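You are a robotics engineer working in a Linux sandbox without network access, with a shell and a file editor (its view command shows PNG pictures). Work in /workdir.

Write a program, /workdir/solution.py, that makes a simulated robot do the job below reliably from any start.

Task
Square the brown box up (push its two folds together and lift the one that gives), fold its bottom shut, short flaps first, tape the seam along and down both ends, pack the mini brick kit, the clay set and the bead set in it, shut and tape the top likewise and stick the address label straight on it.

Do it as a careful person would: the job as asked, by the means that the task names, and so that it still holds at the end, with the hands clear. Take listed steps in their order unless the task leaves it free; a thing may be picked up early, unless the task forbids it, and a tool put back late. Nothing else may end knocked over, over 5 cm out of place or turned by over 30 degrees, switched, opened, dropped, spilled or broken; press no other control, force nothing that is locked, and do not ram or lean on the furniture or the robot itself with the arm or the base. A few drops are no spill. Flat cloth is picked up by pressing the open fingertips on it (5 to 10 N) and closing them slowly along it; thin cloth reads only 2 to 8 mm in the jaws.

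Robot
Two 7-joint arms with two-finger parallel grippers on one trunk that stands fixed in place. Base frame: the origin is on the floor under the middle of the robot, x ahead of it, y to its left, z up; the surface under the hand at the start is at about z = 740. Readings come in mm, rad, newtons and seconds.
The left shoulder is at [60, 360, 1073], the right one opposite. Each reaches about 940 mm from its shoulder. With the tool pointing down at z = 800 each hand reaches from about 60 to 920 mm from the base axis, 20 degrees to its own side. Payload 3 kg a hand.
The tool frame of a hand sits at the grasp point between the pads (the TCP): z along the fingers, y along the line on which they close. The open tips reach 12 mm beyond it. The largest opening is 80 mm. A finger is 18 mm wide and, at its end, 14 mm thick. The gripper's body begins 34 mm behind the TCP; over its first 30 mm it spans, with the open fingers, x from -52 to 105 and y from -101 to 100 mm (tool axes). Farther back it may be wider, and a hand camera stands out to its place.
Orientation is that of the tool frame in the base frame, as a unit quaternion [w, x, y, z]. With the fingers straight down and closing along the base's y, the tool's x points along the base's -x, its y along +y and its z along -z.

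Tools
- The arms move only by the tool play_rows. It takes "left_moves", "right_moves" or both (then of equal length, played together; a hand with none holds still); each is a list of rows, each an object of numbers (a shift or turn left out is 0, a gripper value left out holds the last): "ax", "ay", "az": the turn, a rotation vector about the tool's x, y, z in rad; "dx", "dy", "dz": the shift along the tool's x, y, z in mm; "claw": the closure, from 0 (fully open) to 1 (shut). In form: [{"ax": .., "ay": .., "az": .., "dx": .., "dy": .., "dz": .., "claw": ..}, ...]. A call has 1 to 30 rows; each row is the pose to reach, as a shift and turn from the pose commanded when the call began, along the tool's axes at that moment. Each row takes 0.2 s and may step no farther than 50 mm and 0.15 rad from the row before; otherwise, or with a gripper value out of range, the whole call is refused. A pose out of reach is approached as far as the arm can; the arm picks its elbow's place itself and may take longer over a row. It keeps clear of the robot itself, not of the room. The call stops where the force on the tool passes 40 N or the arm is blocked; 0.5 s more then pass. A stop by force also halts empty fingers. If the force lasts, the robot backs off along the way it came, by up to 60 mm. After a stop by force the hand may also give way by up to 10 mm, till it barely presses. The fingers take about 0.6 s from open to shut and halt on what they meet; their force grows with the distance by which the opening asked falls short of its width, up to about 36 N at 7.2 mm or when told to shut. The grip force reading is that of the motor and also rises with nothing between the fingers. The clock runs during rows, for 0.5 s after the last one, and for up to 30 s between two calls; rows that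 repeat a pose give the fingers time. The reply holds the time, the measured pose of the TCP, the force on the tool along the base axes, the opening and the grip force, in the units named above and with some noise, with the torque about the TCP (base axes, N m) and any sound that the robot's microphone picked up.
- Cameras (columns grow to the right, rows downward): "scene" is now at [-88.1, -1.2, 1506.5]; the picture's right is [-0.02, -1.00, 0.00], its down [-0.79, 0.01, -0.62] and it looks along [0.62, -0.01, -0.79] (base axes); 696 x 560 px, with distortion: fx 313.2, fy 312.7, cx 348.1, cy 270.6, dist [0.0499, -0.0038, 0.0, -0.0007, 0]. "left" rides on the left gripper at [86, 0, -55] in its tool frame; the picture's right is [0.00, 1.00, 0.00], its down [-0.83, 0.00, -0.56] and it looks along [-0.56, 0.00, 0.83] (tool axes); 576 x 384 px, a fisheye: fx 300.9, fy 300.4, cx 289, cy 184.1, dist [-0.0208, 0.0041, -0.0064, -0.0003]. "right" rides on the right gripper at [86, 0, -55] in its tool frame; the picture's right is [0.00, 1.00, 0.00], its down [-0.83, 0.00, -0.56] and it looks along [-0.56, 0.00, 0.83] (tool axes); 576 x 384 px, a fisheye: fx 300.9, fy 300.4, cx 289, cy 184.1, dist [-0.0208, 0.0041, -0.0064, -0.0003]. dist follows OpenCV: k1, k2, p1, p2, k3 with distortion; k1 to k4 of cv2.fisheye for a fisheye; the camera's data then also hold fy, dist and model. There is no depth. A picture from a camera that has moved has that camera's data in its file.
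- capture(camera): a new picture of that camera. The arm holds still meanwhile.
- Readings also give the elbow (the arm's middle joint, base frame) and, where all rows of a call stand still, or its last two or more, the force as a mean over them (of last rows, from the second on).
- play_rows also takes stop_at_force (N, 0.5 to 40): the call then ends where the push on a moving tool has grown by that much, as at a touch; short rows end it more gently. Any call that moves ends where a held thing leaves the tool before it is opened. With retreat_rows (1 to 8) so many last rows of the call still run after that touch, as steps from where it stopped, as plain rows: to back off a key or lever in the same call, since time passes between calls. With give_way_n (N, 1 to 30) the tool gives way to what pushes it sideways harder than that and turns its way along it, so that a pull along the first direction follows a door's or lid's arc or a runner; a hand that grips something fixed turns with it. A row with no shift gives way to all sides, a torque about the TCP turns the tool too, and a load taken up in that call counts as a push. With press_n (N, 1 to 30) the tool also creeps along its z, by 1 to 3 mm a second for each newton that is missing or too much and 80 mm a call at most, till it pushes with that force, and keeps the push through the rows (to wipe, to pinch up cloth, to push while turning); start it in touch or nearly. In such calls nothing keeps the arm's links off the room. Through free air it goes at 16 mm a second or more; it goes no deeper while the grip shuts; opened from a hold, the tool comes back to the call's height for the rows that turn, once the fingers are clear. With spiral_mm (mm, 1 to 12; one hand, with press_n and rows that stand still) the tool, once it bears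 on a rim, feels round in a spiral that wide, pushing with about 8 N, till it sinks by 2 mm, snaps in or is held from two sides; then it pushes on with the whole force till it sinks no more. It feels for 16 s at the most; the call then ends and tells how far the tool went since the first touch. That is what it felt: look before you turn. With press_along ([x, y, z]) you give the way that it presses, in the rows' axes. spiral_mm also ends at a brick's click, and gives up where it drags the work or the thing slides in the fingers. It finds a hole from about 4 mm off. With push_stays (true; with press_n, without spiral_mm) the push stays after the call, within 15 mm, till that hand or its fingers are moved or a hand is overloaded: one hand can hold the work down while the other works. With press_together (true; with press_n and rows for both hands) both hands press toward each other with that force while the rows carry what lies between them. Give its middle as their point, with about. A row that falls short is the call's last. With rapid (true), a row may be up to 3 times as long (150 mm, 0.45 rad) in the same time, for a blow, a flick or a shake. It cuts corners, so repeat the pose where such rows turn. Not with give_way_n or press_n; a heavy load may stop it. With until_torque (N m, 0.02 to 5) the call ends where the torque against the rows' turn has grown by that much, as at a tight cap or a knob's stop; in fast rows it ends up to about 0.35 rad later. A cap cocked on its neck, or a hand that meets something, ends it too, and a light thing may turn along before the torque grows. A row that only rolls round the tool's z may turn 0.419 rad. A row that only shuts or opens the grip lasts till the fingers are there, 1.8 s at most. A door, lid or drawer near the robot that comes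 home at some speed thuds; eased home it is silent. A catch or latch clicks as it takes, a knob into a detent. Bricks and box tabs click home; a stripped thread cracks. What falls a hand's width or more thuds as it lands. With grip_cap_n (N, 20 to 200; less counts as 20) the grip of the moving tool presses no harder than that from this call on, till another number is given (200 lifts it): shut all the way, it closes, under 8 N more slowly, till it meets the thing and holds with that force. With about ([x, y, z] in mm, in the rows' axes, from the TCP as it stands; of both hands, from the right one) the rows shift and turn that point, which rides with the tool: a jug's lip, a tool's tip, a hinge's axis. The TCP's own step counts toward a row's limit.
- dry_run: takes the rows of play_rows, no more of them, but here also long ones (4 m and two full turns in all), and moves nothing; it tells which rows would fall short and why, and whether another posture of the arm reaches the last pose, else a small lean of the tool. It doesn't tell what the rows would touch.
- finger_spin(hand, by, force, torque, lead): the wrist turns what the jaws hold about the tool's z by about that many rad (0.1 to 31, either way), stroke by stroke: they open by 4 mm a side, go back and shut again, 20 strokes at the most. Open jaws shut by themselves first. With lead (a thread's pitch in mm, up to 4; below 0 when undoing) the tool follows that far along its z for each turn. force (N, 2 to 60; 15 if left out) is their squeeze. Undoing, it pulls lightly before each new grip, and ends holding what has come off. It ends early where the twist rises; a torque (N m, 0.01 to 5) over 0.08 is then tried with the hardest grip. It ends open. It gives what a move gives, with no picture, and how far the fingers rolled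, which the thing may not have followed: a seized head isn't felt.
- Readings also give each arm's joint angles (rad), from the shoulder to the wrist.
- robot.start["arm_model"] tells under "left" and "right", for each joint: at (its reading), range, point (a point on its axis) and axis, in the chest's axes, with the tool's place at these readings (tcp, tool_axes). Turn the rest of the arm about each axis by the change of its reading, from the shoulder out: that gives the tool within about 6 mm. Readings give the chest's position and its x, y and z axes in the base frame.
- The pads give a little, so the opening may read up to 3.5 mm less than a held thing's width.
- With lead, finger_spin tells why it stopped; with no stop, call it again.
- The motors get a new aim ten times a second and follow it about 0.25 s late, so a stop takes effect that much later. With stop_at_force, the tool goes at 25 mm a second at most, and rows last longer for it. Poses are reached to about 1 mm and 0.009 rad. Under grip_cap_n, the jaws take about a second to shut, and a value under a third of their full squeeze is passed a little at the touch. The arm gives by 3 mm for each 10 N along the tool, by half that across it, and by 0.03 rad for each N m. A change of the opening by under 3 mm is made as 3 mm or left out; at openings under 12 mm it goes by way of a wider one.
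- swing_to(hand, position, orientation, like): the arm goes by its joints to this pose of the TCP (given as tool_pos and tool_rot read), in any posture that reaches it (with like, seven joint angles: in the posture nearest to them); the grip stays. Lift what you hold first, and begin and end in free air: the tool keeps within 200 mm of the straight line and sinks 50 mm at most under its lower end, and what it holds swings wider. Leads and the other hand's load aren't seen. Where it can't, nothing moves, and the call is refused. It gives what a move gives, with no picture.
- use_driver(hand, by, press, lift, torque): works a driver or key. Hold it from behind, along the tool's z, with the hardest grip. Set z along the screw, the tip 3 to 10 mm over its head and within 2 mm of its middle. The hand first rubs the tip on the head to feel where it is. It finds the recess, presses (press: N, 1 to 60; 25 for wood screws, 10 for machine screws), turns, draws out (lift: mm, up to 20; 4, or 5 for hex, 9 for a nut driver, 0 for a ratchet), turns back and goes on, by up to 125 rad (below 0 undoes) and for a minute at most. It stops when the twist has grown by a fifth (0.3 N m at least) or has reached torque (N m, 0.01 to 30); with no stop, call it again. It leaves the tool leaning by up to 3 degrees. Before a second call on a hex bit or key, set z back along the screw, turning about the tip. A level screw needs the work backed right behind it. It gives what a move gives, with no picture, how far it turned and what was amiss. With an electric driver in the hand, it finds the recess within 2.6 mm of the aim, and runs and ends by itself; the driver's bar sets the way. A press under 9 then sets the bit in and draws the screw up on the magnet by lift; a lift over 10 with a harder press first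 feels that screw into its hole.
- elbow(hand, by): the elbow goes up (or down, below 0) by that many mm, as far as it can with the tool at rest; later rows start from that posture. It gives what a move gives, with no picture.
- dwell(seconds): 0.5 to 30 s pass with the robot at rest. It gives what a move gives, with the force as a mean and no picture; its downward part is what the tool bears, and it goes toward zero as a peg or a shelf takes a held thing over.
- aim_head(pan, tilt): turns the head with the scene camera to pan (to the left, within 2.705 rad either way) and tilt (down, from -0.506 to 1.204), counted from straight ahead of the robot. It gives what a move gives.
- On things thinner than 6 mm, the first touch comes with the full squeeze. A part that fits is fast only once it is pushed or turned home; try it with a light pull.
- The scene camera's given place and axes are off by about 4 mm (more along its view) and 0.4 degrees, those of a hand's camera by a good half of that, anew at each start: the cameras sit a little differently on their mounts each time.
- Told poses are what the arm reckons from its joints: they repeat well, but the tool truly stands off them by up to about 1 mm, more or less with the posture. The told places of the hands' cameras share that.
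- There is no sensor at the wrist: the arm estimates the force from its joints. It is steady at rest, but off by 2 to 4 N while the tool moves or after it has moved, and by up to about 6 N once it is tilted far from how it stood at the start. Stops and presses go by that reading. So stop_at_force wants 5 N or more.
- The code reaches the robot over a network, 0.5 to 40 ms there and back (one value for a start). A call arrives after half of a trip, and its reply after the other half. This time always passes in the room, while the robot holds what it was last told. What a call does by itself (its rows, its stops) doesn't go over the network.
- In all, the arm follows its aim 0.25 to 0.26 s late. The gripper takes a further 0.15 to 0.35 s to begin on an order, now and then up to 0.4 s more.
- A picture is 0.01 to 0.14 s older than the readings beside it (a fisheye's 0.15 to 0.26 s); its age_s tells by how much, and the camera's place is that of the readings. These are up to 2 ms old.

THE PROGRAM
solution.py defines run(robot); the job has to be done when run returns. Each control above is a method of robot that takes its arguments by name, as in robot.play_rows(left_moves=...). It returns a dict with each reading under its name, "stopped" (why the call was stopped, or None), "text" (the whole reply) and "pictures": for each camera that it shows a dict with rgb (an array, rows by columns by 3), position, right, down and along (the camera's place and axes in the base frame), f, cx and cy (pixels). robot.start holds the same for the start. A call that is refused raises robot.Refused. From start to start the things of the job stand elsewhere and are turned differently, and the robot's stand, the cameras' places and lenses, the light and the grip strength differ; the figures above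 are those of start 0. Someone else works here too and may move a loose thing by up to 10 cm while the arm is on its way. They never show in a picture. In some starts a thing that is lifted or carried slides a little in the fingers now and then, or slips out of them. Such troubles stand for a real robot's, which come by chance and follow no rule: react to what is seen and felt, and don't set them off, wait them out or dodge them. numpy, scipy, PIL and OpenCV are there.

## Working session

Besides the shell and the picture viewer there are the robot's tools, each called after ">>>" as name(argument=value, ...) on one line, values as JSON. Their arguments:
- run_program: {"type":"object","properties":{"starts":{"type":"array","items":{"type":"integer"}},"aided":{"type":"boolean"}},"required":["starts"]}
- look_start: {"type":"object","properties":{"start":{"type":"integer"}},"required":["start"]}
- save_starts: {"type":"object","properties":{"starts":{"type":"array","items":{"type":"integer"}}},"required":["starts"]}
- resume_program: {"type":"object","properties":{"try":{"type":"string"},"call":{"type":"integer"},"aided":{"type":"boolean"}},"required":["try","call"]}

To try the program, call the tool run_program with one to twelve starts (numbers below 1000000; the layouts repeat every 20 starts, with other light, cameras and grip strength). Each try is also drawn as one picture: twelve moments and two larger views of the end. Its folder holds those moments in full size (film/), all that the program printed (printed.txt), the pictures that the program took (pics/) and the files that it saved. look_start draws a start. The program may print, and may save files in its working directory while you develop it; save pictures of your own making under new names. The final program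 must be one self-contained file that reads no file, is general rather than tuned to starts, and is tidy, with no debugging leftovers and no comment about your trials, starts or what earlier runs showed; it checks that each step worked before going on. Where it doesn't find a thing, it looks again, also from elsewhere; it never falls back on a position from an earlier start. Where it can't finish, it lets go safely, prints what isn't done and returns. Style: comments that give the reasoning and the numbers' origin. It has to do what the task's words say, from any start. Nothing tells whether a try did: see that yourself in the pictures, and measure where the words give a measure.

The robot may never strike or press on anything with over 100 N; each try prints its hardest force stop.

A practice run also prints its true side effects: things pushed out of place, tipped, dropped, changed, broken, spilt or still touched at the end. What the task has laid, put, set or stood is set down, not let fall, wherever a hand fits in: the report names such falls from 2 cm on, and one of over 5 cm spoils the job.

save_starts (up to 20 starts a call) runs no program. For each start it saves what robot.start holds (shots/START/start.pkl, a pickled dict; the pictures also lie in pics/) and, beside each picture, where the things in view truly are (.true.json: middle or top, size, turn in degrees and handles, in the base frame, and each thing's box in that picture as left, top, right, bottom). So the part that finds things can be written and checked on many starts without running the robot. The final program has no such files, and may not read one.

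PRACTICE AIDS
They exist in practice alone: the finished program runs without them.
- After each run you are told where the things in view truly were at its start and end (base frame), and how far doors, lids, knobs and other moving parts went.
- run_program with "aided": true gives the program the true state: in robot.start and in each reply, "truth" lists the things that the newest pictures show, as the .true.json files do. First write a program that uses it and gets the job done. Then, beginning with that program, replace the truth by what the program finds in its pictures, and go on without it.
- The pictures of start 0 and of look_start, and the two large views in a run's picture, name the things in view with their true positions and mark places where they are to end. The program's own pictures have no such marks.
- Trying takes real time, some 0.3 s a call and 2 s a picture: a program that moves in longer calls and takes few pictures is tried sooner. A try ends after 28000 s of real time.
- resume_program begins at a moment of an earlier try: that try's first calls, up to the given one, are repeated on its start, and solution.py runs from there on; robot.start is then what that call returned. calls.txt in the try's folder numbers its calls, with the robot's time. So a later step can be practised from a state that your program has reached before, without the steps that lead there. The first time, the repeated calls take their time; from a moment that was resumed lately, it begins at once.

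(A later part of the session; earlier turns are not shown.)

```bash
cd /workdir; python dev/build.py; cp -r src src_058; cat src/3_vision.py src/4_things.py
```

```text
07:45:13
# ---------------------------------------------------------------------------------- seeing
# Hue, saturation and brightness ranges after dividing the picture by the table's grey.  The
# saturation bounds lie half-way between a thing's own and the table's, which puts outlines right.
COLOURS = {
    "brown": ((20, 44), (0.26, 0.60), (0.2, 9)),
    "green": ((85, 160), (0.17, 9), (0.2, 9)),
    "blue": ((185, 225), (0.15, 9), (0.25, 9)),
    "purple": ((250, 325), (0.15, 9), (0.25, 9)),
    "red": ((-16, 14), (0.45, 9), (0.3, 9)),
    "black": ((-20, 340), (0, 0.4), (0, 0.8)),
    "white": ((-20, 340), (0, 0.22), (1.24, 9)),
}
GLOSSY = ("green", "blue", "purple", "red")


class View:
    """A picture redrawn as a pinhole camera's, so that straight edges are straight."""

    FOCAL, WIDTH, HEIGHT = 300.0, 840, 560

    def __init__(self, pic, balls, cast=None, shift=0.0):
        self.eye = np.array(pic["position"], float) + shift
        self.axes = np.array([pic["right"], pic["down"], pic["along"]], float)
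        self.error = 2.0 if pic["model"] == "fisheye" else 7.0  # mm on the table, from the cameras' mounts
        x, y = np.meshgrid((np.arange(self.WIDTH) - self.WIDTH / 2) / self.FOCAL,
                           (np.arange(self.HEIGHT) - self.HEIGHT / 2) / self.FOCAL)
        column, row = self.distort(pic, x, y)
        rgb = cv2.remap(cv2.GaussianBlur(pic["rgb"].astype(np.float32), (0, 0), 0.6), column, row,
                        cv2.INTER_LINEAR)
        rows, columns = pic["rgb"].shape[:2]
        self.valid = (column > 1) & (column < columns - 2) & (row > 1) & (row < rows - 2)
        rays = (np.dstack([x, y, np.ones_like(x)]) @ self.axes).astype(np.float32)
        rays /= np.linalg.norm(rays, axis=2, keepdims=True)
        for centre, radius in balls:  # what the robot hides tells nothing
            distance = norm(centre - self.eye)
            if distance > radius:
                toward = unit(centre - self.eye).astype(np.float32)
                self.valid &= rays @ toward < math.sqrt(1 - (radius / distance) ** 2)
        ground = self.eye + rays * ((TABLE - self.eye[2]) / np.minimum(rays[..., 2:], -1e-3))
        self.near = (np.abs(ground[..., 0] - 900) < 740) & (np.abs(ground[..., 1] + 240) < 720)
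        middle = self.valid & (np.abs(ground[..., 0] - 530) < 230) & (np.abs(ground[..., 1] + 150) < 400)
        self.grey = self.table_grey(rgb[middle][::7] + 1, cast)
        self.hsv = cv2.cvtColor((rgb / self.grey).astype(np.float32), cv2.COLOR_RGB2HSV)
        self.hsv[..., 0] -= 360 * (self.hsv[..., 0] > 340)

    @staticmethod
    def distort(pic, x, y):
        k, r = pic["dist"], np.hypot(x, y) + 1e-9
        if pic["model"] == "fisheye":
            t = np.arctan(r)
            scale = t * np.polyval([k[3], k[2], k[1], k[0], 1], t * t) / r
            x, y = x * scale, y * scale
        else:
            scale = np.polyval([k[4], k[1], k[0], 1], r * r)
            x, y = (x * scale + 2 * k[2] * x * y + k[3] * (r * r + 2 * x * x),
                    y * scale + 2 * k[3] * x * y + k[2] * (r * r + 2 * y * y))
        return (pic["f"] * x + pic["cx"]).astype(np.float32), (pic["fy"] * y + pic["cy"]).astype(np.float32)

    @staticmethod
    def table_grey(samples, cast):
        """The table's colour: the median of the nearly grey samples.  A known cast is kept."""
        tint = np.log(samples / (1.0 if cast is None else cast))
        grey = samples[np.ptp(tint, axis=1) < (0.33 if cast is None else 0.15)]
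        if len(grey) < 300:
            return vec(125, 120, 110) if cast is None else cast
        level = np.median(grey, 0)
        return level if cast is None else cast * level.sum() / cast.sum()

    def depth(self, points):
        return np.maximum((points - self.eye) @ self.axes[2], 15)

    def pixels(self, points):
        across = (points - self.eye) @ self.axes[:2].T
        return across / self.depth(points)[..., None] * self.FOCAL + (self.WIDTH / 2, self.HEIGHT / 2)

    def at_height(self, pixels, z):
        rays = np.c_[(pixels - (self.WIDTH / 2, self.HEIGHT / 2)) / self.FOCAL, np.ones(len(pixels))] @ self.axes
        return self.eye + rays * (z - self.eye[2]) / np.minimum(rays[:, 2:], -1e-3)

    def mask(self, colour):
        low, high = np.array(COLOURS[colour], float).T
        hsv = self.hsv.copy()
        if colour in GLOSSY:  # glare adds white, which thins the colour as much as it brightens it
            hsv[..., 1] *= np.maximum(hsv[..., 2], 1)
        return cv2.inRange(hsv, low, high) // 255 * self.valid.astype(np.uint8)

    def silhouette(self, parts):
        image = np.zeros(self.valid.shape, np.uint8)
        for part in parts:
            hull = cv2.convexHull(np.round(self.pixels(part) * 16).astype(np.int32))
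            cv2.fillConvexPoly(image, hull, 1, shift=4)
        return image

    def blobs(self, mask, bridge):
        """The outlines of the patches of a mask that lie over the work table, the largest first."""
        mask = cv2.morphologyEx(mask * self.near, cv2.MORPH_OPEN, np.ones((2, 2), np.uint8), anchor=(0, 0))
        mask = cv2.morphologyEx(mask, cv2.MORPH_CLOSE, np.ones((bridge, bridge), np.uint8))
        found = cv2.findContours(mask, cv2.RETR_EXTERNAL, cv2.CHAIN_APPROX_SIMPLE)[0]
        return sorted((c for c in found if cv2.contourArea(c) > 25), key=cv2.contourArea, reverse=True)


def sample(image, pixels):
    pixels = pixels.astype(np.float32)
    return cv2.remap(image.astype(np.float32), pixels[..., 0], pixels[..., 1], cv2.INTER_LINEAR)


def cover(views, masks, parts):
    """The share of what the views see of the parts that lies on the masks."""
    shown = [view.silhouette(parts) * view.valid for view in views]
    return sum((area * mask).sum() for area, mask in zip(shown, masks)) / (sum(area.sum() for area in shown) + 1)


def outline(view, parts):
    """Points on the outline of a set of convex parts.

    Gives their weights on the corners, their outward normals, and the share of its edge that each stands for.
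    """
    weights, normals, shares, first = [], [], [], 0
    count = sum(len(part) for part in parts)
    for part in parts:
        pixels, depth = view.pixels(part), view.depth(part)
        hull = cv2.convexHull(pixels.astype(np.float32), returnPoints=False)[:, 0]
        for a, b in zip(hull, np.roll(hull, -1)):
            edge = pixels[b] - pixels[a]
            n = min(60, round(norm(edge) / 4))
            if n and min(depth[a], depth[b]) > 15:
                share = (np.arange(n) + 0.5) / n
                w = np.zeros((n, count))
                w[:, first + a], w[:, first + b] = 1 - share, share
                weights.append(w)
                normals += [unit((edge[1], -edge[0]))] * n
                shares += [min(norm(part[b] - part[a]) / 60, 1) / max(n, 6)] * n
        first += len(part)
    if not weights:
        return np.zeros((0, count)), np.zeros((0, 2)), np.zeros(0)
    weights, normals = np.vstack(weights), np.array(normals)
    beyond = (view.pixels(weights @ np.vstack(parts)) + 2.5 * normals)[None]
    free = (sample(view.silhouette(parts), beyond)[0] < 0.1) & (sample(view.valid, beyond)[0] > 0.9)
    return weights[free], normals[free], np.array(shares)[free]


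def fit(views, masks, shape, guess, spread, reaches=(24, 16, 10, 6, 4, 4)):
    """Moves the parameters of shape(x) (convex parts) till its outline lies on the masks' edges.

    Across each point of the outline the mask is summed over a short line, which tells how far off the
    edge is.  `spread` is how far each parameter may plausibly be from the guess.  Gives the
    parameters, the share of the visible outline that lies on an edge, and their uncertainty.
    """
    guess, spread = np.array(guess, float), np.array(spread, float)
    x = guess.copy()
    for reach in reaches:
        parts = shape(x)
        corners = np.vstack(parts)
        nudged = [np.vstack(shape(x + 0.1 * step)) for step in np.eye(len(x))]
        gram, pull = np.diag(spread ** -2), (guess - x) / spread ** 2
        seen = agreed = 0
        for view, mask in zip(views, masks):
            weights, normals, shares = outline(view, parts)
            if not len(weights):
                continue
            points = weights @ corners
            pixels, zoom = view.pixels(points), view.FOCAL / view.depth(points)
            step = np.maximum(zoom, 1)  # the lines go by pixels, or by mm where these are longer
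            line = pixels[:, None] + (normals * step[:, None])[:, None] * np.arange(-reach, reach + 1)[:, None]
            profile, clear = sample(mask, line), sample(view.valid, line).min(1) > 0.9
            offset = profile.sum(1) - reach - 0.5
            edge = clear & (profile[:, 0] > 0.5) & (profile[:, -1] < 0.5)
            slope = np.column_stack([((view.pixels(weights @ c) - pixels) * normals).sum(1) for c in nudged]) * 10
            # The points of an edge err together, so a whole edge counts as three measurements.
            trust = 3 * shares * edge / (1 + (view.error * zoom) ** 2) / (1 + (offset / (0.4 * reach)) ** 2)
            gram += slope.T @ (slope * trust[:, None])
            pull += slope.T @ (offset * step * trust)
            seen += shares @ clear
            agreed += shares @ (edge & (np.abs(offset) < 3))
        x += np.linalg.solve(gram, pull)
    return x, agreed / (seen + 0.5), np.sqrt(np.diag(np.linalg.inv(gram)))
# ---------------------------------------------------------------------------------- the things
SETS = {"brick kit": ("green", 170, 56, 40), "clay set": ("blue", 150, 52, 40), "bead set": ("purple", 130, 40, 34)}
LABEL_LENGTH, LABEL_WIDTH, FEEDER_HEIGHT = 114, 76, 75

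# The tape gun lies on its side, x from the handle to the roller.
GUN_RED = [brick((-153, -25), (-26, -9), (14, 46)), drum(34, 7.5, 36, (54, 55))]
GUN_BODY = [brick((-153, -20), (-28, -6), (0, 47)), drum(34, 7.5, 55, (0, 58)), brick((60, 154), (-63, -15), (0, 56))]
GUN_GRIP = vec(-33, -17, 29)  # on the handle, so far forward that one finger touches the roll
GUN_ROLLER, ROLLER_RADIUS = vec(141.5, -50.5, 29), 12

# The box: half its outer length, width and height, the board, and the flaps' length.
HALF_LONG, HALF_WIDE, HALF_HIGH, BOARD, FLAP = 123.5, 88.5, 52.75, 3.5, 86
SHORT_HINGE, LONG_HINGE = 47, 51  # heights of the flaps' creases over the box's middle
FLAT_LONG, FLAT_WIDE = 205, 137   # half the outline of the box as it comes
FLAT_ANGLE = 2.2                  # and the angle between its walls then
FLAT = brick((-FLAT_LONG, FLAT_LONG), (-FLAT_WIDE, FLAT_WIDE), (0, 2 * BOARD))
FLAT[:4, 2] += 170 * sind(FLAT_ANGLE)  # its right fold stands off the table


class Thing:
    """Something that lies on the table: `shape` is what shows in its colour, `body` what is in the way."""

    def __init__(self, name, colour, shape, body=None, place=None):
        self.name, self.colour, self.shape, self.body, self.place = name, colour, shape, body or shape, place

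    def mask(self, view):
        return view.mask(self.colour)

    def masks(self, views, place):
        """Its colour in each view.  Print leaves holes in that, so a one-piece thing's patch is filled out."""
        masks = []
        for view in views:
            mask = self.mask(view)
            if len(self.shape) == 1:
                expected = view.silhouette(placed(self.shape, place))
                size = 2 * round(math.sqrt(expected.sum()) / 8) + 3
                count, patches = cv2.connectedComponents(mask * cv2.dilate(expected, np.ones((size, size))))
                inside = np.bincount(patches[expected > 0], minlength=count)
                whole = np.bincount(patches.ravel(), minlength=count)
                own = ((inside > 0.4 * whole) & (whole > 0.01 * expected.sum()) & (np.arange(count) > 0))[patches]
                mask = np.zeros_like(mask)
                if own.any():
                    cv2.fillConvexPoly(mask, cv2.convexHull(cv2.findNonZero(own.astype(np.uint8))), 1)
            masks.append(mask)
        return masks

    def guesses(self, views):
        """Places where a patch of its colour has about its size."""
        part = self.shape[0]
        size, middle = np.ptp(part, axis=0), part.mean(0)
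        for view in views:
            for blob in view.blobs(self.mask(view), 5)[:5]:
                ground = view.at_height(blob[:, 0].astype(float), TABLE + middle[2])
                centre, sides, angle = cv2.minAreaRect(ground[:, :2].astype(np.float32))
                along = angle + 90 * (sides[1] > sides[0])
                if 0.55 * size[0] < max(sides) < size[0] + size[2] + 45 and min(sides) < size[1] + size[2] + 45:
                    for yaw in (along, along + 180)[:len(self.shape)]:
                        yield (*(centre - (turn(Z, yaw) @ middle)[:2]), yaw)

    def find(self, views):
        """Looks where it was last seen, and else everywhere.  Tells whether it was found."""
        best, tried = (0.45, None), []
        for guess in itertools.chain([] if self.place is None else [self.place], self.guesses(views)):
            if any(norm(np.subtract(guess, other)) < 12 for other in tried):
                continue
            tried.append(guess)
            place = guess
            for reaches in ((24, 14, 10, 6), (6, 4, 4)):
                masks = self.masks(views, place)
                place, match, doubt = fit(views, masks, lambda x: placed(self.shape, x), place, (25, 25, 20), reaches)
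            if match > best[0] and doubt.max() < 9 and all(cover(views, masks, [part]) > 0.5
                                                           for part in placed(self.shape, place)):
                best = (match, place)
            if best[0] > 0.8:
                break
        if best[1] is not None:
            self.place = best[1]
        return best[1] is not None


class FlatBox(Thing):
    """The box as it comes; x points to its left fold."""

    def __init__(self):
        super().__init__("brown box", "brown", [FLAT])

    def mask(self, view):
        """Without the slits between its flaps, and without the tape roll, which is nearly as brown but narrow."""
        mask = cv2.morphologyEx(view.mask("brown"), cv2.MORPH_CLOSE, np.ones((5, 5), np.uint8))
        return cv2.morphologyEx(mask, cv2.MORPH_OPEN, cv2.getStructuringElement(cv2.MORPH_ELLIPSE, (13, 13)))


def set_of(name):
    colour, length, width, height = SETS[name]
    return Thing(name, colour, [brick((-length / 2, length / 2), (-width / 2, width / 2), (0, height))])


class Label(Thing):
    """The address label on its feeder; x points from the feeder's back to the label's free end."""

    def __init__(self):
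        sheet = brick((-LABEL_LENGTH / 2, LABEL_LENGTH / 2), (-LABEL_WIDTH / 2, LABEL_WIDTH / 2),
                      (FEEDER_HEIGHT - 0.2, FEEDER_HEIGHT))
        super().__init__("address label", "white", [sheet],
                         [brick((-86, 34), (-60, 60), (0, FEEDER_HEIGHT)), brick((34, 57), (-38, 38), (0, FEEDER_HEIGHT))])

    def guesses(self, views):
        """Only white that lies on black is the label; its free end faces the robot."""
        for x, y, yaw in super().guesses(views):
            place = (x, y, 180 + wrap(yaw, 180))
            frame = [brick((-80, 25), (-55, 55), (FEEDER_HEIGHT,))]
            for view in views:
                rim = view.silhouette(placed(frame, place)) * view.valid * (1 - view.silhouette(placed(self.shape, place)))
                if (rim * view.mask("black")).sum() > 0.45 * rim.sum() > 0:
                    yield place
                    break

    def gone(self, views):
        """Whether the feeder is bare."""
        return cover(views, [self.mask(view) for view in views], placed(self.shape, self.place)) < 0.4


class Leaflet(Thing):
    """An A3 board that leans back by 27 degrees; its place is the middle of its foot."""

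    def __init__(self):
        board = np.array([(up * sind(27) + t, y, up * cosd(27)) for up in (0, 297) for y in (-210, 210) for t in (0, 2)])
        steps = [brick((z * math.tan(math.radians(27)), 195), (-210, 210), (0, z + 15)) for z in range(0, 260, 15)]
        super().__init__("leaflet", "white", [board], steps)

    def guesses(self, views):
        for view in views:
            for blob in view.blobs(view.mask("white"), 7)[:4]:
                ground = view.at_height(blob[:, 0].astype(float), TABLE)
                foot = ground[ground[:, 0] < ground[:, 0].min() + 110]
                if 620 < foot[:, 0].min() and 250 < np.ptp(foot[:, 1]) < 520:
                    yield foot[:, 0].min() + 20, (foot[:, 1].min() + foot[:, 1].max()) / 2, 0.0


def table_edge(view):
    """The table's near edge, where the picture turns from dark to light: a point on it and its inward normal."""
    light = (view.hsv[..., 2] > 0.68) * 2.0 - 1
    along = np.arange(-450, 451, 10.0)[:, None]
    best = (-np.inf, None, None)
    for yaw, x in itertools.product(range(-25, 26), range(150, 450, 4)):
        inward, point = heading(yaw), vec(x, -150, TABLE)
        line = point + along * np.cross(Z, inward)
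        sides = view.pixels(np.stack([line + inward * d for d in (5, 20, 45, -5, -12, -20)])).astype(int)
        rows, columns = sides[..., 1].clip(0, view.HEIGHT - 1), sides[..., 0].clip(0, view.WIDTH - 1)
        level = light[rows, columns] * view.valid[rows, columns].all(0)
        contrast = level[:3].sum() - level[3:].sum()
        if contrast > best[0]:
            best = (contrast, point, inward)
    return best[1:]


class Box:
    """The squared box.  `u` is its long axis (to the left), `v` the level one across it (away from the robot).

    `tilt` is its turn about u: 0 upright, 90 lying with the top flaps away from the robot, 180 on its
    top flaps.  `flaps` holds how far each flap is folded in: bottom then top, of each the short ones
    (+u, -u) and the long ones (+v, -v when upright).
    """

    def __init__(self, place, tilt, flaps=(0,) * 8, skew=0.0):
        self.place, self.tilt, self.flaps, self.skew = np.array(place, float), tilt, np.array(flaps, float), skew
        self.u = heading(place[2])
        self.v = np.cross(self.u, Z)
        height = {0: HALF_HIGH, 90: HALF_WIDE, 180: LONG_HINGE + FLAP - 1}[tilt]
        self.centre = vec(place[0], place[1], TABLE + height)
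        self.top = self.centre + Z * HALF_HIGH
        self.axes = turn(self.u, tilt) @ np.column_stack([self.v, self.u, Z])
        self.upper = slice(0, 4) if tilt == 180 else slice(4, 8)  # the flaps that point up

    @property
    def splayed(self):
        return bool(self.flaps[self.upper][2:].mean() < -45)

    def with_flaps(self, short, long):
        """The same box with its upper flaps at these angles."""
        flaps = self.flaps.copy()
        flaps[self.upper] = short, short, long, long
        return Box(self.place, self.tilt, flaps, self.skew)

    def moved(self, place, tilt=None):
        return Box(place, self.tilt if tilt is None else tilt, self.flaps, self.skew)

    def parts(self):
        """The walls as one block, and the flaps."""
        parts = [brick((-HALF_WIDE, HALF_WIDE), (-HALF_LONG, HALF_LONG), (-50.5, 50.5))]
        sides = ((Y, HALF_LONG, SHORT_HINGE, 82), (-Y, HALF_LONG, SHORT_HINGE, 82),
                 (X, HALF_WIDE, LONG_HINGE, 120), (-X, HALF_WIDE, LONG_HINGE, 120))
        for angle, (up, (out, reach, hinge, half)) in zip(self.flaps, itertools.product((-Z, Z), sides)):
            along = up * cosd(angle) - out * sind(angle)
            side = np.cross(out, up)
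            board = brick((0, FLAP), (-half, half), (-BOARD / 2, BOARD / 2))
            parts.append(out * (reach - BOARD / 2) + up * hinge + board @ [along, side, np.cross(along, side)])
        shear = np.eye(3) + np.outer(Y, X) * math.tan(math.radians(self.skew))
        return [self.centre + part @ (self.axes @ shear).T for part in parts]

    def obstacle(self):
        return Thing("brown box", "brown", [part - Z * TABLE for part in self.moved((0, 0, 0)).parts()], place=self.place)

    def holds(self, thing, views):
        """Whether a good part of a set's top shows through the upright box's mouth, and next to none outside it."""
        mouth = self.top + brick((-HALF_WIDE, HALF_WIDE), (-HALF_LONG, HALF_LONG), (0,)) @ self.axes.T
        inside = outside = 0
        for view in views:
            area = view.mask(thing.colour) * (view.depth(self.centre) / view.FOCAL) ** 2
            near = view.silhouette([self.top + (mouth - self.top) * 1.5])
            inside += (area * view.silhouette([mouth])).sum()
            outside += (area * near * (1 - view.silhouette([mouth]))).sum()
        return inside > 0.2 * np.ptp(thing.shape[0], axis=0)[:2].prod() and outside < 0.1 * inside

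    def refit(self, views, spread=8.0, loose=4.0):
        """The box as the views show it, and how well it matches.  `loose` is the doubt in the flaps' angles."""
        def box(x):
            return Box(x[:3], self.tilt, x[4:], x[3])

        masks = [cv2.morphologyEx(view.mask("brown"), cv2.MORPH_CLOSE, np.ones((3, 3), np.uint8)) for view in views]
        x, match, doubt = fit(views, masks, lambda x: box(x).parts(), np.r_[self.place, self.skew, self.flaps],
                              np.r_[spread, spread, spread / 2, 2.0, np.broadcast_to(loose, 8)])
        return box(x), match * (doubt[:3].max() < 3)


class Obstacles:
    """Upright blocks that stand on the table, and the table itself."""

    def __init__(self, things):
        rows = [(*thing.place, *part.min(0), *part.max(0), part.shape[0] > 8) for thing in things for part in thing.body]
        rows = np.array(rows, float).reshape(-1, 10)
        self.origin, self.cos, self.sin = rows[:, :2], np.cos(np.radians(rows[:, 2])), np.sin(np.radians(rows[:, 2]))
        self.middle, self.half = (rows[:, 3:6] + rows[:, 6:9]) / 2, (rows[:, 6:9] - rows[:, 3:6]) / 2
        self.rounding = rows[:, 9] * self.half[:, 0]  # a drum is a block rounded by its radius

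    def distances(self, points):
        """How far each point is from the nearest block; below 0 inside one."""
        dx, dy = (points[:, None, k] - self.origin[:, k] for k in (0, 1))
        x = np.abs(dx * self.cos + dy * self.sin - self.middle[:, 0]) - self.half[:, 0] + self.rounding
        y = np.abs(dy * self.cos - dx * self.sin - self.middle[:, 1]) - self.half[:, 1] + self.rounding
        side = np.hypot(np.maximum(x, 0), np.maximum(y, 0)) + np.minimum(np.maximum(x, y), 0) - self.rounding
        over = points[:, None, 2] - TABLE - self.middle[:, 2] - self.half[:, 2]
        outside, inside = np.hypot(np.maximum(side, 0), np.maximum(over, 0)), np.minimum(np.maximum(side, over), 0)
        return (outside + inside).min(1, initial=500)

    def room(self, points):
        return float(self.distances(points).min(initial=500))


def swept(poses, points):
    """Where the points of a hand come along a path."""
    return np.vstack([p + points @ R.T for p, R in subdivide({"hand": poses}, 25, 0.2)["hand"]])


def edge_points(parts, spacing=30):
    """Points along the edges of blocks with eight corners."""
    pairs = [(a, a | bit) for a in range(8) for bit in (1, 2, 4) if not a & bit]
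    return np.vstack([np.linspace(part[a], part[b], 2 + int(norm(part[b] - part[a]) / spacing))
                      for part in parts for a, b in pairs])
```

>>> run_program(starts=[60,69,70,71,72,73,74,75,76,77,78,79], aided=true)

```text
start 60: the program ran to its end; ended at 840 s after 681 calls; force stops 0; side effects: none; picture: runs/058_start60/film.png
truly, at the start (base frame, mm): brown box middle [470.0, -155.0, 742.0], turned -90.0 degrees; mini brick kit middle [347.0, 144.0, 760.0], turned 100.0 degrees; brown box inside top [425.0, -155.0, 828.0], turned -90.0 degrees; clay set middle [611.0, 2.0, 760.0], turned -175.0 degrees; bead set middle [677.0, -171.0, 757.0], turned 130.0 degrees; address label middle [570.0, 120.0, 815.0], turned -90.0 degrees; label feeder middle [596.0, 120.0, 777.0], turned -90.0 degrees; brown box back top flap middle [564.0, -325.0, 752.0], turned to 0.0 degrees (shut 90.0, open 0.0); brown box back wall middle [470.0, -325.0, 752.0], turned to 178.0 degrees (shut 90.0, open 0.0); brown box front top flap middle [564.0, -155.0, 742.0], turned to 0.0 degrees (shut 90.0, open 0.0); brown box back bottom flap middle [376.0, -325.0, 752.0], turned to 0.0 degrees (shut 90.0, open 0.0); brown box left top flap middle [560.0, -120.0, 749.0], turned to 0.0 degrees (shut 90.0, open 0.0); brown box left wall middle [470.0, -120.0, 749.0], turned to 2.0 degrees (shut 90.0, open 0.0); brown box front bottom flap middle [376.0, -155.0, 742.0], turned to 0.0 degrees (shut 90.0, open 0.0); brown box left bottom flap middle [380.0, -120.0, 749.0], turned to 0.0 degrees (shut 90.0, open 0.0); box leaflet middle [869.0, -260.0, 873.0], turned -90.0 degrees
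truly, at the end (base frame, mm): brown box middle [511.0, -178.0, 792.0], turned -113.0 degrees; address label middle [393.0, -135.0, 845.0], turned 157.0 degrees; brown box left top flap middle [461.0, -75.0, 839.0], turned to 89.9 degrees (shut 90.0, open 0.0); brown box right top flap middle [398.0, -219.0, 839.0], turned to 89.9 degrees (shut 90.0, open 0.0); brown box left wall middle [477.0, -34.0, 792.0], turned to 88.5 degrees (shut 90.0, open 0.0); brown box front top flap middle [471.0, -162.0, 843.0], turned to 90.1 degrees (shut 90.0, open 0.0); label feeder middle [595.0, 120.0, 777.0], turned -90.0 degrees; brown box back top flap middle [389.0, -132.0, 843.0], turned to 90.2 degrees (shut 90.0, open 0.0); brown box right wall middle [383.0, -259.0, 792.0], turned to 88.5 degrees (shut 90.0, open 0.0); red tape gun middle [476.0, -596.0, 769.0], turned 11.0 degrees; brown box back wall middle [349.0, -115.0, 792.0], turned to 91.5 degrees (shut 90.0, open 0.0)
truly, parts that move: brown box back top flap turns from 90 (shut) to 0 (open) degrees: 0 at the start, -82.8 to 90.3 on the way, 90.2 at the end; brown box back wall turns from 90 (shut) to 0 (open) degrees: 178 at the start, 45.5 to 178 on the way, 91.5 at the end; brown box front top flap turns from 90 (shut) to 0 (open) degrees: 0 at the start, -80.8 to 90.5 on the way, 90.1 at the end; brown box back bottom flap turns from 90 (shut) to 0 (open) degrees: 0 at the start, 0 to 90.5 on the way, 90 at the end; brown box left top flap turns from 90 (shut) to 0 (open) degrees: 0 at the start, 0 to 118.5 on the way, 89.9 at the end; brown box left wall turns from 90 (shut) to 0 (open) degrees: 2 at the start, 2 to 134.5 on the way, 88.5 at the end; brown box front bottom flap turns from 90 (shut) to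 0 (open) degrees: 0 at the start, 0 to 90.4 on the way, 90 at the end; brown box left bottom flap turns from 90 (shut) to 0 (open) degrees: 0 at the start, 0 to 162.9 on the way, 89.7 at the end
The box is packed, taped and labelled.

start 69: the program ran to its end; ended at 901 s after 706 calls; force stops 0; side effects: none; picture: runs/058_start69/film.png
truly, at the start (base frame, mm): brown box middle [487.0, -73.0, 742.0], turned -112.0 degrees; mini brick kit middle [357.0, 214.0, 760.0], turned -91.0 degrees; brown box inside top [446.0, -57.0, 828.0], turned -112.0 degrees; clay set middle [486.0, 190.0, 760.0], turned -88.0 degrees; bead set middle [703.0, -89.0, 757.0], turned 91.0 degrees; address label middle [609.0, 186.0, 815.0], turned -86.0 degrees; brown box back top flap middle [512.0, -266.0, 752.0], turned to 0.0 degrees (shut 90.0, open 0.0); brown box back wall middle [424.0, -231.0, 752.0], turned to 178.0 degrees (shut 90.0, open 0.0); brown box front top flap middle [574.0, -108.0, 742.0], turned to 0.0 degrees (shut 90.0, open 0.0); brown box left top flap middle [584.0, -74.0, 749.0], turned to 0.0 degrees (shut 90.0, open 0.0); label feeder middle [635.0, 188.0, 777.0], turned -86.0 degrees; brown box left wall middle [500.0, -40.0, 749.0], turned to 2.0 degrees (shut 90.0, open 0.0); brown box back bottom flap middle [337.0, -197.0, 752.0], turned to 0.0 degrees (shut 90.0, open 0.0); brown box front bottom flap middle [400.0, -39.0, 742.0], turned to 0.0 degrees (shut 90.0, open 0.0); brown box left bottom flap middle [416.0, -7.0, 749.0], turned to 0.0 degrees (shut 90.0, open 0.0); red tape gun middle [497.0, -483.0, 769.0], turned 0.0 degrees
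truly, at the end (base frame, mm): brown box middle [491.0, -181.0, 792.0], turned -112.0 degrees; address label middle [369.0, -139.0, 845.0], turned 159.0 degrees; brown box left top flap middle [440.0, -77.0, 839.0], turned to 89.9 degrees (shut 90.0, open 0.0); brown box right top flap middle [379.0, -222.0, 839.0], turned to 89.9 degrees (shut 90.0, open 0.0); brown box left wall middle [455.0, -37.0, 792.0], turned to 88.6 degrees (shut 90.0, open 0.0); brown box front top flap middle [451.0, -164.0, 843.0], turned to 90.2 degrees (shut 90.0, open 0.0); brown box back top flap middle [368.0, -135.0, 843.0], turned to 90.2 degrees (shut 90.0, open 0.0); red tape gun middle [495.0, -477.0, 769.0], turned 1.0 degrees; brown box right wall middle [364.0, -263.0, 792.0], turned to 88.6 degrees (shut 90.0, open 0.0); label feeder middle [635.0, 188.0, 777.0], turned -86.0 degrees; brown box back wall middle [328.0, -119.0, 792.0], turned to 91.4 degrees (shut 90.0, open 0.0)
truly, parts that move: brown box back top flap turns from 90 (shut) to 0 (open) degrees: 0 at the start, -82.9 to 90.3 on the way, 90.2 at the end; brown box back wall turns from 90 (shut) to 0 (open) degrees: 178 at the start, 45.4 to 178 on the way, 91.4 at the end; brown box front top flap turns from 90 (shut) to 0 (open) degrees: 0 at the start, -80.9 to 90.5 on the way, 90.2 at the end; brown box left top flap turns from 90 (shut) to 0 (open) degrees: 0 at the start, 0 to 122.4 on the way, 89.9 at the end; brown box left wall turns from 90 (shut) to 0 (open) degrees: 2 at the start, 2 to 134.6 on the way, 88.6 at the end; brown box back bottom flap turns from 90 (shut) to 0 (open) degrees: 0 at the start, 0 to 90.5 on the way, 90 at the end; brown box front bottom flap turns from 90 (shut) to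 0 (open) degrees: 0 at the start, 0 to 90.5 on the way, 90 at the end; brown box left bottom flap turns from 90 (shut) to 0 (open) degrees: 0 at the start, 0 to 165.3 on the way, 89.7 at the end
The box is packed, taped and labelled.

start 70: the program ran to its end; ended at 818 s after 635 calls; force stops 0; side effects: none; picture: runs/058_start70/film.png
truly, at the start (base frame, mm): brown box middle [500.0, -139.0, 742.0], turned -76.0 degrees; mini brick kit middle [385.0, 194.0, 760.0], turned -88.0 degrees; brown box inside top [457.0, -150.0, 828.0], turned -76.0 degrees; clay set middle [489.0, 157.0, 760.0], turned -70.0 degrees; bead set middle [743.0, 2.0, 757.0], turned -94.0 degrees; address label middle [628.0, 214.0, 815.0], turned -103.0 degrees; brown box back wall middle [542.0, -304.0, 752.0], turned to 178.0 degrees (shut 90.0, open 0.0); brown box back bottom flap middle [451.0, -327.0, 752.0], turned to 0.0 degrees (shut 90.0, open 0.0); label feeder middle [654.0, 208.0, 777.0], turned -103.0 degrees; brown box front bottom flap middle [409.0, -163.0, 742.0], turned to 0.0 degrees (shut 90.0, open 0.0); brown box left wall middle [492.0, -105.0, 749.0], turned to 2.0 degrees (shut 90.0, open 0.0); brown box left bottom flap middle [404.0, -128.0, 749.0], turned to 0.0 degrees (shut 90.0, open 0.0); brown box back top flap middle [633.0, -281.0, 752.0], turned to 0.0 degrees (shut 90.0, open 0.0); brown box front top flap middle [591.0, -116.0, 742.0], turned to 0.0 degrees (shut 90.0, open 0.0); brown box left top flap middle [579.0, -83.0, 749.0], turned to 0.0 degrees (shut 90.0, open 0.0); red tape gun middle [527.0, -536.0, 769.0], turned 0.0 degrees
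truly, at the end (base frame, mm): brown box middle [512.0, -178.0, 792.0], turned -112.0 degrees; address label middle [393.0, -141.0, 847.0], turned 157.0 degrees; brown box left top flap middle [462.0, -74.0, 839.0], turned to 89.9 degrees (shut 90.0, open 0.0); brown box right top flap middle [400.0, -219.0, 839.0], turned to 89.9 degrees (shut 90.0, open 0.0); brown box left wall middle [477.0, -34.0, 792.0], turned to 88.5 degrees (shut 90.0, open 0.0); brown box front top flap middle [472.0, -161.0, 843.0], turned to 90.2 degrees (shut 90.0, open 0.0); brown box back top flap middle [390.0, -132.0, 843.0], turned to 90.2 degrees (shut 90.0, open 0.0); brown box right wall middle [384.0, -259.0, 792.0], turned to 88.5 degrees (shut 90.0, open 0.0); red tape gun middle [530.0, -532.0, 769.0], turned 1.0 degrees; label feeder middle [654.0, 208.0, 777.0], turned -103.0 degrees; brown box back wall middle [350.0, -115.0, 792.0], turned to 91.5 degrees (shut 90.0, open 0.0)
truly, parts that move: brown box back wall turns from 90 (shut) to 0 (open) degrees: 178 at the start, 45.5 to 178 on the way, 91.5 at the end; brown box back bottom flap turns from 90 (shut) to 0 (open) degrees: 0 at the start, 0 to 90.5 on the way, 90 at the end; brown box front bottom flap turns from 90 (shut) to 0 (open) degrees: 0 at the start, 0 to 90.4 on the way, 90 at the end; brown box left wall turns from 90 (shut) to 0 (open) degrees: 2 at the start, 2 to 134.5 on the way, 88.5 at the end; brown box left bottom flap turns from 90 (shut) to 0 (open) degrees: 0 at the start, 0 to 162.7 on the way, 89.7 at the end; brown box back top flap turns from 90 (shut) to 0 (open) degrees: 0 at the start, -82.6 to 90.3 on the way, 90.2 at the end; brown box front top flap turns from 90 (shut) to 0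 (open) degrees: 0 at the start, -81.5 to 90.5 on the way, 90.2 at the end; brown box left top flap turns from 90 (shut) to 0 (open) degrees: 0 at the start, 0 to 122 on the way, 89.9 at the end
The box is packed, taped and labelled.

start 71: the program ran to its end; ended at 842 s after 665 calls; force stops 0; side effects: none; picture: runs/058_start71/film.png
truly, at the start (base frame, mm): brown box middle [397.0, -53.0, 742.0], turned -83.0 degrees; mini brick kit middle [450.0, 203.0, 760.0], turned -158.0 degrees; brown box inside top [352.0, -59.0, 828.0], turned -83.0 degrees; clay set middle [685.0, -33.0, 760.0], turned -91.0 degrees; bead set middle [675.0, -274.0, 757.0], turned -97.0 degrees; address label middle [659.0, 142.0, 815.0], turned -103.0 degrees; brown box back top flap middle [510.0, -211.0, 752.0], turned to 0.0 degrees (shut 90.0, open 0.0); brown box back wall middle [417.0, -222.0, 752.0], turned to 178.0 degrees (shut 90.0, open 0.0); label feeder middle [685.0, 136.0, 777.0], turned -103.0 degrees; brown box front top flap middle [490.0, -42.0, 742.0], turned to 0.0 degrees (shut 90.0, open 0.0); brown box back bottom flap middle [324.0, -233.0, 752.0], turned to 0.0 degrees (shut 90.0, open 0.0); brown box left top flap middle [482.0, -8.0, 749.0], turned to 0.0 degrees (shut 90.0, open 0.0); brown box left wall middle [393.0, -19.0, 749.0], turned to 2.0 degrees (shut 90.0, open 0.0); box leaflet middle [895.0, -257.0, 873.0], turned -91.0 degrees; brown box front bottom flap middle [304.0, -65.0, 742.0], turned to 0.0 degrees (shut 90.0, open 0.0); brown box left bottom flap middle [303.0, -29.0, 749.0], turned to 0.0 degrees (shut 90.0, open 0.0)
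truly, at the end (base frame, mm): brown box middle [510.0, -177.0, 792.0], turned -112.0 degrees; address label middle [386.0, -141.0, 845.0], turned 158.0 degrees; brown box left top flap middle [459.0, -74.0, 839.0], turned to 89.9 degrees (shut 90.0, open 0.0); brown box right top flap middle [398.0, -219.0, 839.0], turned to 89.9 degrees (shut 90.0, open 0.0); brown box left wall middle [475.0, -33.0, 792.0], turned to 88.6 degrees (shut 90.0, open 0.0); brown box front top flap middle [470.0, -161.0, 843.0], turned to 90.1 degrees (shut 90.0, open 0.0); brown box back top flap middle [387.0, -132.0, 843.0], turned to 90.2 degrees (shut 90.0, open 0.0); brown box right wall middle [382.0, -259.0, 792.0], turned to 88.6 degrees (shut 90.0, open 0.0); label feeder middle [685.0, 136.0, 777.0], turned -103.0 degrees; brown box back wall middle [348.0, -115.0, 792.0], turned to 91.4 degrees (shut 90.0, open 0.0); red tape gun middle [583.0, -578.0, 769.0], turned 2.0 degrees
truly, parts that move: brown box back top flap turns from 90 (shut) to 0 (open) degrees: 0 at the start, -82.8 to 90.3 on the way, 90.2 at the end; brown box back wall turns from 90 (shut) to 0 (open) degrees: 178 at the start, 45.3 to 178 on the way, 91.4 at the end; brown box front top flap turns from 90 (shut) to 0 (open) degrees: 0 at the start, -81.5 to 90.5 on the way, 90.1 at the end; brown box back bottom flap turns from 90 (shut) to 0 (open) degrees: 0 at the start, 0 to 90.5 on the way, 90 at the end; brown box left top flap turns from 90 (shut) to 0 (open) degrees: 0 at the start, -0.1 to 117.9 on the way, 89.9 at the end; brown box left wall turns from 90 (shut) to 0 (open) degrees: 2 at the start, 2 to 134.7 on the way, 88.6 at the end; brown box front bottom flap turns from 90 (shut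) to 0 (open) degrees: 0 at the start, 0 to 90.4 on the way, 90 at the end; brown box left bottom flap turns from 90 (shut) to 0 (open) degrees: 0 at the start, 0 to 163.3 on the way, 89.7 at the end
The box is packed, taped and labelled.

start 72: the program ran to its end; ended at 690 s after 585 calls; force stops 0; side effects: mini brick kit was let fall 2 cm into its place; picture: runs/058_start72/film.png
truly, at the start (base frame, mm): brown box middle [455.0, -199.0, 742.0], turned -100.0 degrees; mini brick kit middle [350.0, 79.0, 760.0], turned 106.0 degrees; brown box inside top [411.0, -191.0, 828.0], turned -100.0 degrees; clay set middle [458.0, 157.0, 760.0], turned 82.0 degrees; bead set middle [663.0, -345.0, 757.0], turned 149.0 degrees; address label middle [640.0, 80.0, 815.0], turned -66.0 degrees; label feeder middle [664.0, 91.0, 777.0], turned -66.0 degrees; brown box back top flap middle [517.0, -383.0, 752.0], turned to 0.0 degrees (shut 90.0, open 0.0); brown box back wall middle [424.0, -366.0, 752.0], turned to 178.0 degrees (shut 90.0, open 0.0); brown box front top flap middle [547.0, -216.0, 742.0], turned to 0.0 degrees (shut 90.0, open 0.0); brown box back bottom flap middle [332.0, -349.0, 752.0], turned to 0.0 degrees (shut 90.0, open 0.0); brown box left top flap middle [550.0, -181.0, 749.0], turned to 0.0 degrees (shut 90.0, open 0.0); brown box left wall middle [461.0, -164.0, 749.0], turned to 2.0 degrees (shut 90.0, open 0.0); brown box front bottom flap middle [363.0, -182.0, 742.0], turned to 0.0 degrees (shut 90.0, open 0.0); brown box left bottom flap middle [373.0, -148.0, 749.0], turned to 0.0 degrees (shut 90.0, open 0.0); red tape gun middle [503.0, -622.0, 769.0], turned 32.0 degrees
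truly, at the end (base frame, mm): brown box middle [501.0, -172.0, 792.0], turned -105.0 degrees; mini brick kit middle [397.0, -138.0, 767.0], turned 68.0 degrees; clay set middle [476.0, -167.0, 773.0], turned 75.0 degrees; bead set middle [412.0, -153.0, 811.0], turned 164.0 degrees; address label middle [640.0, 80.0, 815.0], turned -66.0 degrees; brown box right top flap middle [395.0, -231.0, 857.0], turned to 65.3 degrees (shut 90.0, open 0.0); brown box front top flap middle [542.0, -182.0, 851.0], turned to -79.9 degrees (shut 90.0, open 0.0); brown box right wall middle [386.0, -269.0, 792.0], turned to 88.9 degrees (shut 90.0, open 0.0); brown box left top flap middle [439.0, -71.0, 857.0], turned to 65.1 degrees (shut 90.0, open 0.0); red tape gun middle [505.0, -623.0, 769.0], turned 33.0 degrees
truly, parts that move: brown box back top flap turns from 90 (shut) to 0 (open) degrees: 0 at the start, -81.7 to 6.9 on the way, -74.2 at the end; brown box back wall turns from 90 (shut) to 0 (open) degrees: 178 at the start, 45.2 to 178 on the way, 91.1 at the end; brown box front top flap turns from 90 (shut) to 0 (open) degrees: 0 at the start, -81.4 to 1.6 on the way, -79.9 at the end; brown box back bottom flap turns from 90 (shut) to 0 (open) degrees: 0 at the start, 0 to 90.6 on the way, 90 at the end; brown box left top flap turns from 90 (shut) to 0 (open) degrees: 0 at the start, 0 to 116.7 on the way, 65.1 at the end; brown box left wall turns from 90 (shut) to 0 (open) degrees: 2 at the start, 2 to 134.8 on the way, 88.9 at the end; brown box front bottom flap turns from 90 (shut) to 0 (open) degrees: 0 at the start, 0 to 90.5 on the way, 90.2 at the end; brown box left bottom flap turns from 90 (shut) to 0 (open) degrees: 0 at the start, 0 to 160.3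 on the way, 89.9 at the end
[18 pack_set call 414] Could not pack the clay set: stopped in row 2 (left hand): the force on the tool changed by as much as was asked; the commanded pose now lies on the row's line, as far along as the tool got.
[21 fold_long_flaps call 523] Could not shut and tape the top: the arms find no posture for the next step.
[21 fold_long_flaps call 550] Could not shut and tape the top: the arms find no posture for the next step.
[21 fold_long_flaps call 577] Could not shut and tape the top: the arms find no posture for the next step.
Not done: shut and tape the top; put the tape gun back; stick the label on; press the label on.

start 73: the program ran to its end; ended at 984 s after 779 calls; force stops 0; side effects: none; picture: runs/058_start73/film.png
truly, at the start (base frame, mm): brown box middle [470.0, -55.0, 742.0], turned -90.0 degrees; mini brick kit middle [432.0, 252.0, 760.0], turned 28.0 degrees; brown box inside top [425.0, -55.0, 828.0], turned -90.0 degrees; clay set middle [683.0, -29.0, 760.0], turned 62.0 degrees; bead set middle [690.0, -221.0, 757.0], turned 65.0 degrees; address label middle [570.0, 220.0, 815.0], turned -90.0 degrees; label feeder middle [596.0, 220.0, 777.0], turned -90.0 degrees; brown box left top flap middle [560.0, -20.0, 749.0], turned to 0.0 degrees (shut 90.0, open 0.0); brown box left wall middle [470.0, -20.0, 749.0], turned to 2.0 degrees (shut 90.0, open 0.0); brown box back wall middle [470.0, -225.0, 752.0], turned to 178.0 degrees (shut 90.0, open 0.0); brown box back top flap middle [564.0, -225.0, 752.0], turned to 0.0 degrees (shut 90.0, open 0.0); brown box left bottom flap middle [380.0, -20.0, 749.0], turned to 0.0 degrees (shut 90.0, open 0.0); brown box front top flap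 middle [564.0, -55.0, 742.0], turned to 0.0 degrees (shut 90.0, open 0.0); brown box back bottom flap middle [376.0, -225.0, 752.0], turned to 0.0 degrees (shut 90.0, open 0.0); brown box front bottom flap middle [376.0, -55.0, 742.0], turned to 0.0 degrees (shut 90.0, open 0.0); red tape gun middle [479.0, -496.0, 769.0], turned 10.0 degrees
truly, at the end (base frame, mm): brown box middle [509.0, -169.0, 792.0], turned -110.0 degrees; address label middle [379.0, -134.0, 845.0], turned 160.0 degrees; brown box left top flap middle [454.0, -70.0, 839.0], turned to 89.9 degrees (shut 90.0, open 0.0); brown box right top flap middle [398.0, -217.0, 839.0], turned to 89.9 degrees (shut 90.0, open 0.0); brown box left wall middle [467.0, -28.0, 792.0], turned to 87.8 degrees (shut 90.0, open 0.0); brown box front top flap middle [468.0, -155.0, 843.0], turned to 90.2 degrees (shut 90.0, open 0.0); brown box right wall middle [385.0, -258.0, 792.0], turned to 87.8 degrees (shut 90.0, open 0.0); red tape gun middle [473.0, -494.0, 769.0], turned 12.0 degrees; brown box back top flap middle [384.0, -131.0, 843.0], turned to 90.2 degrees (shut 90.0, open 0.0); label feeder middle [596.0, 220.0, 777.0], turned -90.0 degrees; brown box back wall middle [344.0, -117.0, 792.0], turned to 92.2 degrees (shut 90.0, open 0.0)
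truly, parts that move: brown box left top flap turns from 90 (shut) to 0 (open) degrees: 0 at the start, 0 to 119.4 on the way, 89.9 at the end; brown box left wall turns from 90 (shut) to 0 (open) degrees: 2 at the start, 2 to 135 on the way, 87.8 at the end; brown box back wall turns from 90 (shut) to 0 (open) degrees: 178 at the start, 45 to 178 on the way, 92.2 at the end; brown box back top flap turns from 90 (shut) to 0 (open) degrees: 0 at the start, -82.5 to 90.3 on the way, 90.2 at the end; brown box left bottom flap turns from 90 (shut) to 0 (open) degrees: 0 at the start, 0 to 163.7 on the way, 89.7 at the end; brown box front top flap turns from 90 (shut) to 0 (open) degrees: 0 at the start, -82.4 to 90.4 on the way, 90.2 at the end; brown box back bottom flap turns from 90 (shut) to 0 (open) degrees: 0 at the start, 0 to 90.5 on the way, 90 at the end; brown box front bottom flap turns from 90 (shut) to 0 (open) degrees: 0 at the start, 0 to 90.4 on the way, 90 at the end
[8 start_tape call 150] Could not shut and tape the bottom: the tape gun has slipped in the fingers.
The box is packed, taped and labelled.

start 74: the program ran to its end; ended at 106 s after 115 calls; force stops 1, the hardest at 41 N; side effects: none; picture: runs/058_start74/film.png
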